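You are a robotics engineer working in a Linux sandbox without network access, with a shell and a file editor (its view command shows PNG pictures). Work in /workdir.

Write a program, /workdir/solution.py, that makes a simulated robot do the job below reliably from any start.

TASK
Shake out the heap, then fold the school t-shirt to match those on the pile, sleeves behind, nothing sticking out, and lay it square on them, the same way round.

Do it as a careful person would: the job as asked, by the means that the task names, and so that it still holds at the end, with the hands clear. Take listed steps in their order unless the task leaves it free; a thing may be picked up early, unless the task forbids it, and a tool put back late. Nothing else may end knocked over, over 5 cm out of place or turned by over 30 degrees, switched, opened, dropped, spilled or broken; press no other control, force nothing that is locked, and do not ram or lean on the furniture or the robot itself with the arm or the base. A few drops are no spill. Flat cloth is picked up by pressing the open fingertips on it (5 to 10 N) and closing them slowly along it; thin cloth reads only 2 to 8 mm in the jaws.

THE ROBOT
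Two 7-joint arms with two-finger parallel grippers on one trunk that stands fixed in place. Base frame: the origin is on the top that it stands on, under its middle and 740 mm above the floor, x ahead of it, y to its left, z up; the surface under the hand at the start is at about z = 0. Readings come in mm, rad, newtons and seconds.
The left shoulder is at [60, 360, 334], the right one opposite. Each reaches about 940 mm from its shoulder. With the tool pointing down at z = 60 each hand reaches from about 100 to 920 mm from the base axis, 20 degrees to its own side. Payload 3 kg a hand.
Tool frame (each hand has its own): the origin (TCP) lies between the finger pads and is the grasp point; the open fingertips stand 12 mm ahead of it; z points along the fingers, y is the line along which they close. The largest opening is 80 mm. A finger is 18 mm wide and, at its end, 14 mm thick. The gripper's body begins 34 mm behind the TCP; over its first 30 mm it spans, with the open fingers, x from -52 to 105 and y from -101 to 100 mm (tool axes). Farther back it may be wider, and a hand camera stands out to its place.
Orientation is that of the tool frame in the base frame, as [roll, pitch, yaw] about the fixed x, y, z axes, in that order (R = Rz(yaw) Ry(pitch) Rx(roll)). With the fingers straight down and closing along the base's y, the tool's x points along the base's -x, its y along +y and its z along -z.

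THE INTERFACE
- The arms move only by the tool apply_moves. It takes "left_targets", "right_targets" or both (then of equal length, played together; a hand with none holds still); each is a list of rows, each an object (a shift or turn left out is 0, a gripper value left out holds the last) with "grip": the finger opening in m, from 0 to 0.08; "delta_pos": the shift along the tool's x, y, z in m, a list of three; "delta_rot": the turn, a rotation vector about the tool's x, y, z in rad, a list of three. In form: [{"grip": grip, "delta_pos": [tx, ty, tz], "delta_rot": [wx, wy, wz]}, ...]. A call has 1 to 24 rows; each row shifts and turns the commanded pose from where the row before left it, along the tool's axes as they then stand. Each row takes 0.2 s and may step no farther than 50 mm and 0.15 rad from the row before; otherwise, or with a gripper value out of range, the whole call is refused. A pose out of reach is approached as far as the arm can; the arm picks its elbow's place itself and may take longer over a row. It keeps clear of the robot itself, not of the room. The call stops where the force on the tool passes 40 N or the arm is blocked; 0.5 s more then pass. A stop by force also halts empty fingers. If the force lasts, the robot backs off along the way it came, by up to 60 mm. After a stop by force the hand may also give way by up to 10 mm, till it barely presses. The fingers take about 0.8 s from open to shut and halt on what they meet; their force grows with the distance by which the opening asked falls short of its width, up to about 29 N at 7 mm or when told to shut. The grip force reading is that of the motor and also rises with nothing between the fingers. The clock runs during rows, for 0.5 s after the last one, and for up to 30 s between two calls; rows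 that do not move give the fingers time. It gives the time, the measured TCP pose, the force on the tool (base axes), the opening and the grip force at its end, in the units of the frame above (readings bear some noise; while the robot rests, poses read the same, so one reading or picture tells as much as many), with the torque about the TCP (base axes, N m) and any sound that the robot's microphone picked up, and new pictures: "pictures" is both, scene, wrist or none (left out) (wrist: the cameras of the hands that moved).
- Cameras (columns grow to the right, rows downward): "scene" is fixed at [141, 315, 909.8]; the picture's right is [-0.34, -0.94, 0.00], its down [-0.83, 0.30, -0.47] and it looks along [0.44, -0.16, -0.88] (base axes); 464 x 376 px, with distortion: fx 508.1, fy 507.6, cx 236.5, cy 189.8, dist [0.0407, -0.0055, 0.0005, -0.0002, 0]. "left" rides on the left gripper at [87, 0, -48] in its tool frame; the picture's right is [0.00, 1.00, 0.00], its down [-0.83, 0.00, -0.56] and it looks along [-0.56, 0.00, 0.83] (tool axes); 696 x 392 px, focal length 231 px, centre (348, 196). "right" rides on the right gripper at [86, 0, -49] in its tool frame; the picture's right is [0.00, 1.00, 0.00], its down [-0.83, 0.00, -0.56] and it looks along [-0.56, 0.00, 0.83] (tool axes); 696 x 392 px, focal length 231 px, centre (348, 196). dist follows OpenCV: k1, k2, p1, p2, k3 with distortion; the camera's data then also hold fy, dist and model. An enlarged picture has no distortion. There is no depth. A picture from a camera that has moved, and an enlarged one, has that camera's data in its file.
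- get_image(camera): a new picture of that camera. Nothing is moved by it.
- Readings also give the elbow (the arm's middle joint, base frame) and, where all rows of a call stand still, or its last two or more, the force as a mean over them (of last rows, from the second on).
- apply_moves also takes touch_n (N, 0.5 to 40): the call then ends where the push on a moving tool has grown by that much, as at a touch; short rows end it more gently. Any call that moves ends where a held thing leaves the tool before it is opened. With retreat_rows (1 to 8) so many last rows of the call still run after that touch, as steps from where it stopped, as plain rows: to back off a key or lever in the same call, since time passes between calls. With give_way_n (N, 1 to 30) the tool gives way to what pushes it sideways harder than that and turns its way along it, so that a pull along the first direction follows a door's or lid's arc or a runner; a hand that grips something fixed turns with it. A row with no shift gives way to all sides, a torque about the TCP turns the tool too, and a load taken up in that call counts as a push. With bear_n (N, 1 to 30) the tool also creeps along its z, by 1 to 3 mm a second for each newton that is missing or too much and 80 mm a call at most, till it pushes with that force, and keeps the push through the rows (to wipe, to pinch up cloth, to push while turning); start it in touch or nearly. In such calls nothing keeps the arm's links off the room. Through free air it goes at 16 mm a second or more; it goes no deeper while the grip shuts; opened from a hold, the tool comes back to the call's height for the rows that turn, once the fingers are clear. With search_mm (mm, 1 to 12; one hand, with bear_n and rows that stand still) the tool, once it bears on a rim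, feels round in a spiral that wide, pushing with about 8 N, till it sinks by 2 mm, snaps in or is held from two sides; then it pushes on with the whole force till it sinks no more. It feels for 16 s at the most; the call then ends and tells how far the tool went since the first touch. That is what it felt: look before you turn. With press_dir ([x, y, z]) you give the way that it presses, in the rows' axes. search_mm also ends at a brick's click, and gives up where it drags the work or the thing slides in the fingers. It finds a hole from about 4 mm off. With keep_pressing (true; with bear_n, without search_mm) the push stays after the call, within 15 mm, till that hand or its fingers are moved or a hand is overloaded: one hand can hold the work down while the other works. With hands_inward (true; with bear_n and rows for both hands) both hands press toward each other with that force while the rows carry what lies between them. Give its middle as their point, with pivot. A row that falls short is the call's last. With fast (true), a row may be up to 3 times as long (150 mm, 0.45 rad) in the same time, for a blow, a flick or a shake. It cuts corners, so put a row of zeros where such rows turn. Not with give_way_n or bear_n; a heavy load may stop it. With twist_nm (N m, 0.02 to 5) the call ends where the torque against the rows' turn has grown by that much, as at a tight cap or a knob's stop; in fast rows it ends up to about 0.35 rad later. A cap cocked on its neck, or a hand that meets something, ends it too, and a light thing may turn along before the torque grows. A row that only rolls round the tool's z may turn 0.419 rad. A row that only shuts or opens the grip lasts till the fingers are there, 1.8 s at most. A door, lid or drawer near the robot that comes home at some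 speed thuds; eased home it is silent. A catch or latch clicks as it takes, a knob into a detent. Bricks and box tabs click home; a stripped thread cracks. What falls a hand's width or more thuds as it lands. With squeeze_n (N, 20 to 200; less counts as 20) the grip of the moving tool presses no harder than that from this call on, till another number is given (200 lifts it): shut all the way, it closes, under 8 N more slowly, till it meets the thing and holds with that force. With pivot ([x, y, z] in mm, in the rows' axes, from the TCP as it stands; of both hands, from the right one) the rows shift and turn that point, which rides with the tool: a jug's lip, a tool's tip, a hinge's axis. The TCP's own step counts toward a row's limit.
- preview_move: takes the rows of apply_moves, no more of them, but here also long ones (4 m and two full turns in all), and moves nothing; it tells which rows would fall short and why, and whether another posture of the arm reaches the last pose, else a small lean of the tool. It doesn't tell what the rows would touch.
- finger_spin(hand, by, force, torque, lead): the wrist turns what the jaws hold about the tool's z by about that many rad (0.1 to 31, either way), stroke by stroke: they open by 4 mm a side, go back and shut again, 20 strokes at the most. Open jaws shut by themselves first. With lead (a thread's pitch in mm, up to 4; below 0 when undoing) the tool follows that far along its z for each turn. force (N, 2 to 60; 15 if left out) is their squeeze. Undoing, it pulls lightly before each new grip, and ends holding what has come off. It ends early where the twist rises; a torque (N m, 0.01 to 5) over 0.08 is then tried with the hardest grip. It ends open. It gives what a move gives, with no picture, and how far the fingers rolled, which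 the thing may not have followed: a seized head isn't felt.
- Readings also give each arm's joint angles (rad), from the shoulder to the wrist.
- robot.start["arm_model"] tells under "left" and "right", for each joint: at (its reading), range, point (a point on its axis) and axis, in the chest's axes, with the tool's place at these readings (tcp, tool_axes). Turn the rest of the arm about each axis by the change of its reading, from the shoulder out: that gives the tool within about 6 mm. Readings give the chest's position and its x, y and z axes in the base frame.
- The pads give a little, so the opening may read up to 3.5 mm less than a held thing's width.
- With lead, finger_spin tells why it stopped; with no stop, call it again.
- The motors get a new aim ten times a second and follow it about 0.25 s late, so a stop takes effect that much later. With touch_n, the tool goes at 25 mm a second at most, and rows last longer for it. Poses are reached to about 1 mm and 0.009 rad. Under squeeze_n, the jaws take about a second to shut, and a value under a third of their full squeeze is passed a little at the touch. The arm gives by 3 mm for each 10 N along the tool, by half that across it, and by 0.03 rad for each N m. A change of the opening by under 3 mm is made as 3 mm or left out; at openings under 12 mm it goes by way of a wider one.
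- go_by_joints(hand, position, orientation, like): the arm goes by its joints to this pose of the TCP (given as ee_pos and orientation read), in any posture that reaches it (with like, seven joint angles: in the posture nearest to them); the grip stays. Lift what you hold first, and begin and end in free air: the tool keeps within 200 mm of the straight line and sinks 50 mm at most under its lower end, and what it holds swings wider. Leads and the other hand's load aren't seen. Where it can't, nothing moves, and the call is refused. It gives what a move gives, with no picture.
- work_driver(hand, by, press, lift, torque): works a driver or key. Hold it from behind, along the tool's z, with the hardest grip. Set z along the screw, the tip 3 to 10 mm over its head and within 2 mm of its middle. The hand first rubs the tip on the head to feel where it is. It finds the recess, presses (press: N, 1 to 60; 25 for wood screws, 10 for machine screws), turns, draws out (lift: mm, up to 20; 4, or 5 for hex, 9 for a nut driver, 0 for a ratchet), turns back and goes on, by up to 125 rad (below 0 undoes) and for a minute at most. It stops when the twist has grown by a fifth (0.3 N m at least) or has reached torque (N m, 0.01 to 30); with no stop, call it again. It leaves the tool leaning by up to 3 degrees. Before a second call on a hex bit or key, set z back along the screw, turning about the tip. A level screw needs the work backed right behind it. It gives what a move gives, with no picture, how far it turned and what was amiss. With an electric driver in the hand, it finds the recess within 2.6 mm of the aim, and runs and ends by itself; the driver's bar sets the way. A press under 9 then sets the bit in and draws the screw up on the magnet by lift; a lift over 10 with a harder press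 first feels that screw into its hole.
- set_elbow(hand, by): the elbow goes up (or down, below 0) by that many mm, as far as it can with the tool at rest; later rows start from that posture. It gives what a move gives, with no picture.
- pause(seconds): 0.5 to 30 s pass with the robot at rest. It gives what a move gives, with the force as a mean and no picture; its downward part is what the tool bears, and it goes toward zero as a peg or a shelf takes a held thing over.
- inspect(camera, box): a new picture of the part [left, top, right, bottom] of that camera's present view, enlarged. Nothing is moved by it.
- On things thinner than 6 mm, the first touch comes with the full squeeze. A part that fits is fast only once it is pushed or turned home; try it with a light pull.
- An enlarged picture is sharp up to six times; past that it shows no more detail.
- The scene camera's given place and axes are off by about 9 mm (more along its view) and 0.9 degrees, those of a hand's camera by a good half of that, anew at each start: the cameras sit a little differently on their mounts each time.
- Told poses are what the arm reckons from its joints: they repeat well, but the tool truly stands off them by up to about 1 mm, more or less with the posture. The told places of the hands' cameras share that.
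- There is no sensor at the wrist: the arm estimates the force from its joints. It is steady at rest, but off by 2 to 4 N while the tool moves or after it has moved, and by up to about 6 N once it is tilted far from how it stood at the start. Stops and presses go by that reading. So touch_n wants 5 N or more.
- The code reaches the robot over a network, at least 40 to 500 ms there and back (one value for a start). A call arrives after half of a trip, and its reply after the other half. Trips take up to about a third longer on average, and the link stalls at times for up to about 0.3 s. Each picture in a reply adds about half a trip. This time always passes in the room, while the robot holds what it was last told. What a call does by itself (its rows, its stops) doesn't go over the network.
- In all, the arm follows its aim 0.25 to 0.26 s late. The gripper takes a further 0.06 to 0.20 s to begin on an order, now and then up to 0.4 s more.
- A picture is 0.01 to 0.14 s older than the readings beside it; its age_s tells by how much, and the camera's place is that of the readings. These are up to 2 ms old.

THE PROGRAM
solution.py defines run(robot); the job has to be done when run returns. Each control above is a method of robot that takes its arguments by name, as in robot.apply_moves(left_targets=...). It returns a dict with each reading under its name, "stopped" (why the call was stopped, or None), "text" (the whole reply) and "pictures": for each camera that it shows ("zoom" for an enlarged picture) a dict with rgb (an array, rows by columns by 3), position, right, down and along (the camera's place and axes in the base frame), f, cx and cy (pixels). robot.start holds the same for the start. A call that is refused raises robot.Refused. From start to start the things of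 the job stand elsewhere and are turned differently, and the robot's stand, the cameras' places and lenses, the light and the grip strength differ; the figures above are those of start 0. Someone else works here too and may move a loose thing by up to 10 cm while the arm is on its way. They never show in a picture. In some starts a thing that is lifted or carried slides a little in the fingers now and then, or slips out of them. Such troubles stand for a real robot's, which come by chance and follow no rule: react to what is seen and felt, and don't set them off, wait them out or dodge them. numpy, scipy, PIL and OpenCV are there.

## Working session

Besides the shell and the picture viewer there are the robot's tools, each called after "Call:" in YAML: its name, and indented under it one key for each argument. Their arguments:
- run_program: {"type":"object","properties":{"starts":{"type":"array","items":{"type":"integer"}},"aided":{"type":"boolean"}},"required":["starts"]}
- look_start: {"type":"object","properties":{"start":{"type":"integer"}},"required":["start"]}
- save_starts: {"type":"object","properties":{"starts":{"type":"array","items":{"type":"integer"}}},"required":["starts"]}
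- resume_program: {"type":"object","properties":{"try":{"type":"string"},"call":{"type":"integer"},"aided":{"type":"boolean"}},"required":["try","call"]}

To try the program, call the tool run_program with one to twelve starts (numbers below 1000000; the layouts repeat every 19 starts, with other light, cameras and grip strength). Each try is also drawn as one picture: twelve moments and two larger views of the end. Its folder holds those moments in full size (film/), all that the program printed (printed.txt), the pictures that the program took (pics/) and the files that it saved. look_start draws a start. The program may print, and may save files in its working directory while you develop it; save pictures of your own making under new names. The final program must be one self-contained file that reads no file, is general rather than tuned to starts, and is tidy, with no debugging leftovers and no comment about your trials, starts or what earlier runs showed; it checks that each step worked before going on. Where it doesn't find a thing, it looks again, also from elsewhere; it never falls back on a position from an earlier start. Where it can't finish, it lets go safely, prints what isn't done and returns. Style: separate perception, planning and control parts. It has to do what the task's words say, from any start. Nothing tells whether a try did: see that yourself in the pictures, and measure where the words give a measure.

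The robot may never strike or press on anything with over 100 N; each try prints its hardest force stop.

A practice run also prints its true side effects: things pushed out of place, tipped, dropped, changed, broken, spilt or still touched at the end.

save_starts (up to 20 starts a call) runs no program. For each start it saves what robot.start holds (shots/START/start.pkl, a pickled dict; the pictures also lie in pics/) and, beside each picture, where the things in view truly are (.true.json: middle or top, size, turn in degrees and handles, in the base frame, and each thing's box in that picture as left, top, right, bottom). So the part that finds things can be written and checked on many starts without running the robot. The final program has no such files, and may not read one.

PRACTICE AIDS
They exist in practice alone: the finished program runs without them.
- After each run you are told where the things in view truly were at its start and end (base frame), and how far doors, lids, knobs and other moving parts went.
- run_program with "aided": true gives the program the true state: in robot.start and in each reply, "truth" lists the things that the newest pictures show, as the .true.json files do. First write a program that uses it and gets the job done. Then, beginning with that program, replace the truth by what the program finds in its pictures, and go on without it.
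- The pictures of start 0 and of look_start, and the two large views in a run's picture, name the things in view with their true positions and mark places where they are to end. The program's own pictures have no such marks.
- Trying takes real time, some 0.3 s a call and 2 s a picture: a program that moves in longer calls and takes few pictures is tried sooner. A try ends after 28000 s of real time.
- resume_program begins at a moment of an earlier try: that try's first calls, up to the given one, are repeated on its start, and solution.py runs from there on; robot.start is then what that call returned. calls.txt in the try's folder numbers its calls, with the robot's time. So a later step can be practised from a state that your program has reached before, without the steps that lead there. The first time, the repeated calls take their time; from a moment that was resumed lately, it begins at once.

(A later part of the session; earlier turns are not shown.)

```bash
cd /workdir; cat src/c_read.py src/d_arm.py
```

```text
def farthest_pair(patch):
    ring = patch.ring[::2]
    spans = norm(ring[:, None] - ring)
    return ring[list(np.unravel_index(spans.argmax(), spans.shape))]


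def find_sleeves(patch):
    """The sleeve tips of a shirt that lies in a triangle, or None.

    Of the triangle's sides, only the one along the shoulders bulges outward.
    """
    ring = patch.ring
    tips = find_tips(patch)
    if len(tips) < 3 or not 55000 < patch.area < 108000:
        return None
    corners = max(itertools.combinations(tips, 3), key=lambda three: cv2.contourArea(ring[list(three)].astype(np.float32)))
    sides = []
    for first, last in zip(corners, np.roll(corners, -1)):
        stretch = np.roll(ring, -first, 0)[:(last - first) % len(ring)]
        bulge = -Frame(ring[first], heading(ring[last] - ring[first])).local(stretch)[:, 1].mean()
        sides.append((bulge, norm(ring[last] - ring[first]), ring[[first, last]]))
    bulge, length, ends = max(sides, key=lambda side: side[0])
    return ends if bulge > 25 and length > 370 and min(side[1] for side in sides) > 215 else None


HALF_NECK = np.array([(12, 0), (11, 20), (6, 35), (2, 45), (1, 54), (7, 62), (12, 70), (17, 80), (26, 100), (35, 120), (44, 140)], float)
NECKLINE = np.r_[HALF_NECK[:0:-1] * [1, -1], HALF_NECK]


def find_neck(patch):
    """A frame between the tips of the collar that points down the body, if collar and shoulders lie out; else None."""
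    def misfit(values):
        sloped = NECKLINE + 0.1 * np.tanh(values[3]) * np.maximum(np.abs(NECKLINE[:, 1:]) - 54, 0) * [1, 0]
        return np.r_[patch.depth(Frame(values[:2], values[2]).world(sloped)), values[3]]

    if patch.area < 75000:
        return None
    before, after = (np.roll(patch.ring, int(way * 58 / RING_STEP), 0)[::4] for way in (1, -1))
    guesses = np.c_[(before + after) / 2, heading(after - before) + np.pi / 2, np.zeros(len(before))]
    guesses = sorted(guesses, key=lambda guess: np.abs(misfit(guess)[2:-3]).mean())[:8]
    fit = min((optimize.least_squares(misfit, guess, loss="soft_l1", f_scale=2, x_scale=[1, 1, 0.01, 0.1], max_nfev=20)
               for guess in guesses), key=lambda fit: fit.cost)
    fine = np.abs(fit.fun[4:-5]).mean() < 3.7 and fit.fun[2:-3].min() > -8.5 and np.abs(fit.fun).max() < 26
    return Frame(fit.x[:2], wrap(fit.x[2])) if fine else None


def chest_face(patch, neck):
    """+1 if the print shows on the chest below this neck, else -1."""
    marks = neck.local(np.concatenate(patch.marks()))
    return 1 if (np.abs(marks - [140, 0]).max(-1) < 85).sum() * patch.plan.step ** 2 > 80 else -1


FLAT_WIDTH, FULL_LENGTH = 314.0, 428.0
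HALF_SHIRT = np.array([(0, 0), (0, 157), (-255, 157), (-262, 205), (-310, 230), (-385, 160), (-428, 62), (-418, 0)], float)
FLAT_SHIRT = np.concatenate([np.linspace(a, b, 50) * [1, side] for side in (1, -1) for a, b in zip(HALF_SHIRT, HALF_SHIRT[1:])])


@dataclass
class Shirt:
    """A shirt seen from its hem: the frame lies in the middle of the hem and points away from the collar.

    Without a patch it is a shirt as it would lie flat there, to plan ahead with.
    """
    patch: Patch
    hem: Frame
    width: float

    def __post_init__(self):
        self.outline = self.hem.local(self.patch.ring) if self.patch else FLAT_SHIRT
        self.length = -self.outline[:, 0].min()

    def reach(self, side, back):
        """How far the cloth reaches to one side (+1 is left), at these distances from the hem."""
        near = np.abs(self.outline[:, 0] + np.asarray(back, float)[..., None]) < 4
        return np.where(near, side * self.outline[:, 1], 0).max(-1)

    def corner(self, side):
        """The point of the outline that is nearest to a corner of the hem."""
        return self.outline[norm(self.outline - [0, side * self.width / 2]).argmin()]

    def sleeve(self, side):
        """The outer tip of a sleeve."""
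        upper = self.outline[self.outline[:, 0] < -0.62 * self.length]
        return upper[(upper @ [-0.45, side]).argmax()] if len(upper) else self.corner(side)

    def edge(self, side):
        """How far the cloth reaches to one side, from near the hem to near the shoulder."""
        return self.reach(side, np.linspace(35, self.length - 70, 10))

    def end(self, across):
        """Where the cloth ends toward the collar, so far to the left of the axis."""
        return self.outline[np.abs(self.outline[:, 1] - across) < 4, 0].min(initial=0.0)

    def lopsidedness(self):
        """How far the outline lies from its mirror image, on average."""
        return np.abs(self.patch.depth(self.hem.world(self.outline * [1, -1]))).mean()

    def neck(self):
        """How far to the left of the frame's axis the collar lies, midway between its tips."""
        tip = self.outline[self.outline[:, 0].argmin()]
        others = self.outline[np.abs(np.abs(self.outline[:, 1] - tip[1]) - 116) < 20]
        return (tip[1] + others[others[:, 0].argmin(), 1]) / 2 if len(others) else 0.0

    def face(self):
        """+1 if the front is up, -1 if it is down, 0 if the view doesn't tell."""
        disc, letters = (len(points) * self.patch.plan.step ** 2 for points in self.patch.marks())
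        if letters > 250:
            return 1
        return -1 if disc > 400 or self.length > FLAT_LENGTH else 0

    def shows_shoulders(self):
        return self.length > FLAT_LENGTH and all(self.end(self.neck() + 130 * side) < 70 - self.length for side in SIDES)

    def shows_sides(self, leniency=0.0):
        """Whether neither side seam nor sleeve is tucked under."""
        return self.width > 298 - leniency and all(side * self.sleeve(side)[1] > 168 - leniency for side in SIDES)

    def is_flat(self, leniency):
        """Whether it lies straight and at its full size, with both corners of the hem out."""
        short = [416 - self.length, abs(self.neck()) - 16] + [norm(self.corner(side) - [0, side * self.width / 2]) - 25 for side in SIDES]
        return self.shows_shoulders() and self.shows_sides(leniency) and max(short) < leniency


FLAT_LENGTH = 375.0


def fit_hem(patch, frame, width):
    """Fit the hem and the side seams next to it, from a first guess; gives the misfit and the shirt."""
    shape = np.array([(0, y) for y in np.linspace(-0.38, 0.38, 9)]
                     + [(-back, y) for back in np.linspace(40, 190, 6) for y in (-0.5, 0.5)])

    def misfit(values):
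        return patch.depth(Frame(values[:2], values[2]).world(shape * [1, values[3]]))

    fit = optimize.least_squares(misfit, [*frame.origin, frame.angle, width], loss="soft_l1", f_scale=3,
                                 x_scale=[1, 1, 0.005, 1], max_nfev=30)
    return np.abs(fit.fun).mean(), Shirt(patch, Frame(fit.x[:2], wrap(fit.x[2])), fit.x[3])


def find_shirt(patch):
    """The shirt, if its hem lies out at full width, else None. In doubt the hem is the edge far from the robot."""
    fits = []
    for right, left in itertools.permutations(patch.ring[find_tips(patch)], 2):
        frame = Frame((right + left) / 2, heading(left - right) - np.pi / 2)
        if 250 < norm(left - right) < 360 and frame.local(patch.centre)[0] < -110:
            fits.append(fit_hem(patch, frame, norm(left - right)))
    fits = [(misfit, shirt) for misfit, shirt in fits if misfit < 5 and 275 < shirt.width < 345]
    fits = [(misfit + abs(shirt.width - FLAT_WIDTH) / 10 + shirt.lopsidedness() / 3 - np.cos(shirt.hem.angle) / 2, shirt) for misfit, shirt in fits]
    return min(fits, key=lambda fit: fit[0])[1] if fits else None


def realign(patch, shirt, open_sides):
    """The shirt after a fold that may have shifted it.

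    While a side is open, the axis runs from the hem's middle to the collar's; then between the two folded edges.
    """
    hem = shirt.hem
    for _ in range(2):
        view = Shirt(patch, hem, shirt.width)
        backs = np.linspace(35, 220 if open_sides else view.length - 60, 12)
        axis = np.mean([side * (view.reach(side, backs) - shirt.width / 2) for side in open_sides or SIDES], 0)
        slope, middle = stats.siegelslopes(axis, -backs)
        end = view.outline[(view.outline[:, 0] > -60) & (np.abs(view.outline[:, 1] - middle) < 60), 0]
        hem = Frame(hem.world([np.median(end) if len(end) else 0.0, middle]), hem.angle + np.arctan(slope))
    view = Shirt(patch, hem, shirt.width)
    return Shirt(patch, Frame(hem.origin, hem.angle - view.neck() / view.length), shirt.width) if open_sides else view


COLLAR_TO_DISC = 116.0      # from the tips of the collar to the middle of the print's disc


@dataclass
class Packet:
    """A folded shirt that lies front up."""
    patch: Patch
    box: Box        # its body, heading toward the collar

    def __post_init__(self):
        disc, letters = map(self.box.frame.local, self.patch.marks())
        self.disc = disc.mean(0)
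        self.letters = letters[(np.abs(letters - self.disc + [46, 0]) < [20, 52]).all(-1)]

    def upper_length(self):
        """From the fold to the tips of the collar."""
        return self.box.size[0] / 2 + self.disc[0] + COLLAR_TO_DISC

    def excess(self):
        """How far anything sticks out of the sides or of the fold."""
        ring, half = self.box.frame.local(self.patch.ring), self.box.size / 2
        edges = [(way, ring[(ring @ way > 0.5 * half @ np.abs(way)) & (np.abs(ring @ way[::-1]) < 0.85 * half @ np.abs(way[::-1]))])
                 for way in np.array([(0, 1), (0, -1), (-1, 0)])]
        return max((ring @ way).max() - np.median(edge @ way) for way, edge in edges)

    def creases(self):
        """The area of the shadows around the print."""
        colour, plan = log_colour(self.patch.rgb, 1.5), self.patch.plan
        printed = ndimage.binary_dilation(colour[..., 0] > np.median(colour[..., 0][self.patch.mask]) + 0.6, iterations=6)
        chest = (np.abs(self.box.frame.local(plan.points()) - self.disc + [12, 0]) < 68).all(-1) & (self.patch.depths > 10)
        shade = colour[..., 2][chest & ~printed]
        return np.clip((np.median(shade) - shade - 0.15) / 0.25, 0, 1).sum() * plan.step ** 2

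    def print_angle(self):
        """The heading in which the lettering stands."""
        if len(self.letters) < 50:
            return self.box.frame.angle
        return self.box.frame.angle + wrap(heading(np.linalg.eigh(np.cov(self.letters.T))[1][:, 0]), 0, np.pi)

    def faults(self, size):
        """What keeps it from matching folded shirts of this size."""
        length, width = self.box.size - size
        return failed({"too long or too short": -24 < min(length, self.upper_length() - size[0]) and length < 14,
                       "too wide or too narrow": abs(width) < 18, "something sticks out": self.excess() < 13,
                       "collar off the middle": abs(self.disc[1]) < 14, "creased": self.creases() < 900,
                       "not square": self.patch.area > 0.9 * self.box.size.prod()})

    def faults_on(self, pile):
        """What keeps it from lying square on the pile, whose outline merges with its own."""
        disc = pile.frame.local(self.box.frame.world(self.disc))
        return failed({"over the pile's edge": pile.distance(self.patch.ring).max() < 25, "something sticks out": self.excess() < 13.5,
                       "off the pile's middle": abs(disc[0] + COLLAR_TO_DISC - pile.size[0] / 2 - 3) < 22 and abs(disc[1]) < 17,
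                       "turned": abs(wrap(self.print_angle() - pile.frame.angle)) < 0.15, "creased": self.creases() < 550})


def failed(checks):
    return [fault for fault, fine in checks.items() if not fine]


def find_packet(patch):
    box = printed_box(patch)
    if box is None or box.size.max() > 300:
        return None
    frame = box.frame
    for _ in range(2):
        ring = frame.local(patch.ring)
        beside = [ring[(np.abs(ring[:, 0]) < 0.36 * box.size[0]) & (side * ring[:, 1] > 0)] for side in (1, -1)]
        slope = np.mean([np.polyfit(*edge.T, 1)[0] for edge in beside])
        frame = Frame(frame.origin, frame.angle + np.arctan(slope))
    ring = frame.local(patch.ring)
    high, low = ([sign * np.percentile(sign * ring[(np.abs(ring[:, 1 - k]) < 0.38 * box.size[1 - k]) & (sign * ring[:, k] > 0), k], 75)
                  for k in (0, 1)] for sign in (1, -1))
    return Packet(patch, Box.between(frame, low, high))


# ------------------------------------------------------------------ planning
# A hand's pose is [x, y, z, yaw, lean, sway]. At yaw 0 the fingers close along y and the camera is on
# the near side; a lean above 0 tips the fingers toward the arm's own foot, a sway above 0 to its left.

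TOUCH = 15.0        # height of the tool point with the fingertips on flat cloth
HOVER = 75.0        # how far above its grip a hand waits
CRUISE = 170.0      # height from which an empty hand passes over the cloth and the pile
CLEAR = 370.0       # and over whatever stands beside the table
# Room is left for furniture at the table's rim and for things on it: how far they reach over the rim, and how high.
SURROUNDS = ((22.0, 170.0), (-45.0, 340.0))
TRUNK_RADIUS, FOOT_RADIUS = 40.0, 95.0
HAND_BALLS = np.array([[0, 0, -12, 25], [0, 0, -78, 48], [0, 62, -72, 42], [0, -62, -72, 42],
                       [72, 0, -66, 38], [0, 0, -140, 50]], float)
# Along a forearm, which bows out to its left: the share of the way to the elbow, the bow and the radius.
FOREARM_BALLS = np.array([[0, 0, 62], [0, 62, 66], [0.25, 62, 66], [0.25, 10, 52], [0.5, 35, 72], [0.75, 0, 70], [1, 0, 85]])
HAND_CORNERS = np.array([[x, y, -36] for x in (-32, 32) for y in (-101, -50, 50, 101)]
                        + [[105, 25, -34], [105, -25, -34], [-52, 0, -34]], float)
FINGERTIPS = np.array([[9, 33, 12], [-9, 33, 12], [9, -33, 12], [-9, -33, 12]], float)
BOARD_RIM = 28.0    # the board under the pile shows by this much


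def pose(point, z, yaw, lean=0.0):
    return np.array([point[0], point[1], z, yaw, lean, 0.0], float)


def shifted(key, shift=(0.0, 0.0), up=0.0, turn=0.0):
    return key + np.r_[shift, up, turn, 0, 0]


def at_height(key, z):
    return shifted(key, up=z - key[2])


def fill_in(keys, parts=3):
    """A list of poses with more poses between its neighbours."""
    keys = np.asarray(keys)
    steps = np.arange(parts)[:, None] / parts
    between = keys[..., :-1, None, :] * (1 - steps) + keys[..., 1:, None, :] * steps
    return np.concatenate([between.reshape(*keys.shape[:-2], -1, 6), keys[..., -1:, :]], -2)


class Arm:
    """An arm held in the upright plane through its tool point."""

    def __init__(self, start, hand):
        model = start["arm_model"][hand]
        axes, chest = np.array(start["chest axes"]), np.array(start["chest position"])
        point, axis = np.array(model["point"]) @ axes + chest, np.array(model["axis"]) @ axes
        upper, fore = point[3] - point[1], point[4] - point[3]
        to_tool = np.array(model["tcp"]) @ axes + chest - point[4]
        self.shoulder = point[0]
        self.upper, self.fore = norm(upper), norm(fore)
        self.cranks = np.arccos([abs(upper @ axis[2]) / self.upper, abs(fore @ axis[4]) / self.fore])
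        self.length = abs(to_tool @ axis[6])
        self.offset = np.sqrt(to_tool @ to_tool - self.length ** 2)
        self.sense = np.sign(axis[0, 2])
        self.low, self.high = np.array(model["range"]).T

    def azimuth(self, points):
        return heading(np.asarray(points)[..., :2] - self.shoulder[:2])

    def radius(self, points):
        return norm(np.asarray(points)[..., :2] - self.shoulder[:2])

    def at(self, azimuth, radius, z, lean=0.0):
        return pose(self.shoulder[:2] + radius * unit(azimuth), z, azimuth, lean)

    def tipped(self, key, toward):
        """The pose with the fingers tipped toward a level vector, by its length in rad."""
        ahead, left = Frame(np.zeros(2), self.azimuth(key)).local(toward)
        return key + [0, 0, 0, 0, -ahead, left]

    def wrist(self, poses, extra=0.0):
        """The wrist's azimuth, and how far it stands out from the shoulder and above it, with an extra lean."""
        lean, sway = poses[..., 4] + extra, poses[..., 5]
        length = self.length * np.cos(sway)
        ahead, left = self.radius(poses) + length * np.sin(lean), -self.length * np.sin(sway)
        return (self.azimuth(poses) + np.arctan2(left, ahead), np.hypot(ahead, left) - self.offset * np.cos(lean),
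                poses[..., 2] - self.shoulder[2] + length * np.cos(lean) + self.offset * np.sin(lean))

    def eased(self, poses):
        """The poses, leaned just as much more as the arm needs to reach them with ease."""
        poses = np.array(poses, float)
        extra = np.arange(70) // 2 * 0.03 * (-1) ** np.arange(70)
        _, out, up = self.wrist(poses[..., None, :], extra)
        span = np.hypot(out, up)
        easy = (span > np.interp(poses[..., 2:3], [25, 100], [216, 232])) & (span < 695) & (out > 150)
        poses[..., 4] += extra[easy.argmax(-1)]
        return poses

    def rotation(self, poses):
        azimuth, flat = self.azimuth(poses).reshape(-1, 1), poses.reshape(-1, 6)
        turns = Rotation.from_euler("ZYX", np.c_[azimuth, flat[:, 4:]]) * Rotation.from_euler("z", flat[:, 3:4] - azimuth)
        return (turns.as_matrix() * [-1, 1, -1]).reshape(*poses.shape[:-1], 3, 3)

    def pose_of(self, position, rotation):
        azimuth = self.azimuth(position)
        upright = Rotation.from_euler("z", -azimuth) * Rotation.from_matrix(rotation * [-1, 1, -1])
        lean, sway, yaw = upright.as_euler("YXZ")
        return np.r_[position, wrap(azimuth + yaw), lean, sway]

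    def joints(self, poses):
        azimuth, out, up = self.wrist(poses)
        span, a, b = np.hypot(out, up), self.upper, self.fore
        at_shoulder = np.arccos(np.clip((a * a + span ** 2 - b * b) / (2 * a * span), -1, 1))
        at_elbow = np.arccos(np.clip((a * a + b * b - span ** 2) / (2 * a * b), -1, 1))
        lift = np.arctan2(out, up) - at_shoulder - self.cranks[0]
        bend = self.cranks.sum() + np.pi - at_elbow
        roll = wrap(self.sense * (azimuth - poses[..., 3]), (self.low[6] + self.high[6]) / 2)
        zero = np.zeros_like(lift)
        return np.stack([self.sense * azimuth, lift, zero, bend, zero, np.pi - lift - bend + poses[..., 4], roll], -1)

    def reach_slack(self, poses):
        """How far the poses are from the limits of the arm, roughly in mm."""
        joints = self.joints(poses)
        span = np.hypot(*self.wrist(poses)[1:])
        turning = np.minimum(joints - self.low, self.high - joints)[..., [0, 1, 5, 6]].min(-1)
        return np.minimum(np.minimum(3 * (span - 210), 3 * (705 - span)), 150 * (turning - 0.08))

    def on_hand(self, poses, points):
        return poses[..., None, :3] + np.einsum("...ij,kj->...ki", self.rotation(poses), points)

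    def balls(self, poses):
        """Balls that cover the hand (first) and the arm: centres and radii."""
        azimuth, *reach = self.wrist(poses)
        radial = unit(azimuth)

        def in_plane(out, up):
            return self.shoulder + np.concatenate([out[..., None] * radial, up[..., None]], -1)

        slope = self.joints(poses)[..., 1] + self.cranks[0]
        elbow = in_plane(self.upper * np.sin(slope), self.upper * np.cos(slope))
        wrist = in_plane(*reach)
        flange = poses[..., :3] - self.length * self.rotation(poses)[..., 2]
        aside = np.cross([0, 0, 1], in_plane(np.ones_like(slope), 0 * slope) - self.shoulder)
        forearm = [wrist + share * (elbow - wrist) + bow * aside for share, bow, _ in FOREARM_BALLS]
        links = [flange, *forearm, (2 * elbow + self.shoulder) / 3, (elbow + 2 * self.shoulder) / 3]
        centres = np.concatenate([self.on_hand(poses, HAND_BALLS[:, :3]), np.stack(links, -2)], -2)
        return centres, np.r_[HAND_BALLS[:, 3], 48, FOREARM_BALLS[:, 2], 72, 72]


@dataclass
class Room:
    """What the arms and the cloth have to keep clear of."""
    arms: dict
    table: Box = None
    pile: Box = None

    def feet(self):
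        return [arm.shoulder[:2] for arm in self.arms.values()]

    def free(self, points):
        """How far points of the table are from its rim and from all that stands on it."""
        gaps = [-self.table.distance(points) - 15, self.pile.distance(points) - BOARD_RIM, norm(points) - TRUNK_RADIUS]
        return np.min(gaps + [norm(points - foot) - FOOT_RADIUS for foot in self.feet()], 0)

    def slack(self, hand, poses):
        """How much room one arm has to spare in these poses, the other arm aside."""
        arm = self.arms[hand]
        centres, radii = arm.balls(poses)
        gaps = [arm.reach_slack(poses), (norm(centres[..., :2]) - radii).min(-1) - TRUNK_RADIUS]
        for other in self.arms.values():
            count = len(HAND_BALLS) if other is arm else len(radii)
            away = centres[..., :count, :] - other.shoulder
            away[..., 2] = np.maximum(away[..., 2], 0)
            gaps.append((norm(away) - radii[:count]).min(-1) - FOOT_RADIUS)
        corners = arm.on_hand(poses, HAND_CORNERS)
        gaps.append(2 * (corners[..., 2].min(-1) - 20))
        if self.table is not None:
            inside = -self.table.distance(centres[..., :2])
            for over, height in SURROUNDS:
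                away = np.stack([inside - over, centres[..., 2] - height])
                gaps.append((np.hypot(*np.maximum(away, 0)) + np.minimum(away.max(0), 0) - radii).min(-1))
        if self.pile is not None:
            gaps.append(np.maximum(self.pile.distance(corners[..., :2]) - 12, 2 * (corners[..., 2] - PILE_TOP - 4)).min(-1))
            tips = arm.on_hand(poses, FINGERTIPS)
            gaps.append(np.maximum(self.pile.distance(tips[..., :2]) - BOARD_RIM, tips[..., 2] + 20 - PILE_TOP).min(-1))
        return np.min(gaps, 0)

    def gap(self, left, right, give=0.0):
        """The room between the two arms in these poses.

        All but the hands may overlap by the give, as the robot then swings its elbows aside.
        """
        (a, radii), (b, _) = self.arms["left"].balls(left), self.arms["right"].balls(right)
        links = np.arange(len(radii)) > len(HAND_BALLS)
        radii = radii + np.where(links, 10, 4)
        give = give * (links[:, None] | links)
        gaps = norm(a[..., :, None, :] - b[..., None, :, :]) - radii[:, None] - radii
        return np.maximum(gaps, (gaps + give) / (1 + give / 25)).min((-1, -2))

    def path_slack(self, hand, paths):
        """The least slack along each path, given by its key poses; also the paths filled in."""
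        arm = self.arms[hand]
        dense = arm.eased(fill_in(paths))
        slack = self.slack(hand, dense).min(-1)
        jumps = np.abs(np.diff(arm.joints(dense)[..., [0, 6]], axis=-2)).max((-1, -2)) > np.pi
        uneven = (np.abs(arm.rotation(dense)[..., 2, 1]) > 0.05) | (np.abs(dense[..., 4]) > 0.3)
        tipped = (uneven & (dense[..., 2] < TOUCH + 4)).any(-1)
        return np.where(jumps | tipped, np.minimum(slack, -50), slack), dense

    def leaned_apart(self, paths, lean):
        """The two hands' paths with the wrists leaning away from each other by so much more."""
        toward = lean * unit(heading(np.subtract(paths["right"], paths["left"])))
        return {hand: [arm.tipped(key, side * way) for key, way in zip(paths[hand], toward)]
                for (hand, arm), side in zip(self.arms.items(), (1, -1))}

    def parked(self, hand):
        arm = self.arms[hand]
        return arm.at(0.7 * np.sign(arm.shoulder[1]), 380, 420)

    def choose(self, options, enough=25.0, give=18.0, keep=7):
        """From each working hand's (cost, key poses) options, the best that can be done together.

        Gives (merit, {hand: key poses}), or None. A hand without options stays parked.
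        """
        count = len(next(iter(options.values()))[0][1])
        short = {}
        for hand in HANDS:
            costs, paths = map(np.array, zip(*options.get(hand, [(0.0, [self.parked(hand)] * count)])))
            slack, dense = self.path_slack(hand, paths)
            costs = costs + 60 * np.abs(dense[..., 4] * (dense[..., 2] < 24)).max(-1)
            best = [k for k in np.argsort(costs - np.minimum(slack, enough))[:40] if slack[k] > 0][:keep]
            if not best:
                return None
            short[hand] = costs[best], slack[best], dense[best], paths[best]
        (cost_l, slack_l, dense_l, _), (cost_r, slack_r, dense_r, _) = short["left"], short["right"]
        slack = np.minimum(self.gap(dense_l[:, None], dense_r[None], give).min(-1), np.minimum.outer(slack_l, slack_r))
        merit = np.where(slack > 0, np.minimum(slack, enough) - np.add.outer(cost_l, cost_r), -np.inf)
        if not np.isfinite(merit.max()):
            return None
        picks = dict(zip(HANDS, np.unravel_index(merit.argmax(), merit.shape)))
        return merit.max(), {hand: short[hand][3][picks[hand]] for hand in options}

    def swing(self, hand, start, goal, height, count=7):
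        """Key poses of an empty hand: up to a height, round its own foot, and down to the goal."""
        arm = self.arms[hand]
        ends = np.array([start, goal])
        if norm(start[:2] - goal[:2]) > 20:
            ends[:, 2] = np.maximum(ends[:, 2], height)
        polar = np.c_[arm.azimuth(ends), arm.radius(ends), ends[:, 2], ends[:, 4], arm.joints(ends)[:, 6]]
        steps = np.linspace(polar[0], polar[1], count)
        keys = np.array([arm.at(*step[:4]) for step in steps])
        keys[:, 3] -= arm.sense * steps[:, 4]
        lowered = [np.linspace(key, at_height(key, end[2]), 3)[1:] for key, end in ((keys[0], start), (keys[-1], goal))]
        return np.concatenate([lowered[0][::-1], keys, lowered[1]])

    def routes(self, start, goal, spare):
        """Ways for both empty hands from start to goal, with their slack, the simplest first."""
        park = {hand: self.parked(hand) for hand in HANDS}
        stops = [[]]
        for one, other in (HANDS, HANDS[::-1]):
            stops.append([{one: goal[one], other: start[other]}])
        for one, other in (HANDS, HANDS[::-1]):
            stops.append([{one: start[one], other: park[other]}, {one: goal[one], other: park[other]}])
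        for first, last in itertools.product(HANDS, HANDS):
            stops.append([{**start, first: park[first]}, park, {**goal, last: park[last]}])
        for between, height in itertools.product(stops, (CRUISE, CLEAR)):
            stations = [start, *between, goal]
            paths = {hand: np.concatenate([self.swing(hand, a[hand], b[hand], height) for a, b in zip(stations, stations[1:])])
                     for hand in HANDS}
            eased = {hand: self.arms[hand].eased(paths[hand]) for hand in HANDS}
            slacks = np.array([self.gap(eased["left"], eased["right"])] + [self.slack(h, eased[h]) for h in HANDS])
            yield (slacks.min(1) - np.minimum(slacks[:, [0, -1]].min(1) - 4, [spare, 8, 8])).min(), paths

    def route(self, start, goal, wary):
        tried = []
        for slack, paths in self.routes(start, goal, 80 if wary else 25):
            if slack > 0:
                return paths
            tried.append((slack, paths))
        slack, paths = max(tried, key=lambda pair: pair[0])
        if slack < -25:
            raise Trouble("no clear way for the arms")
        return paths
```

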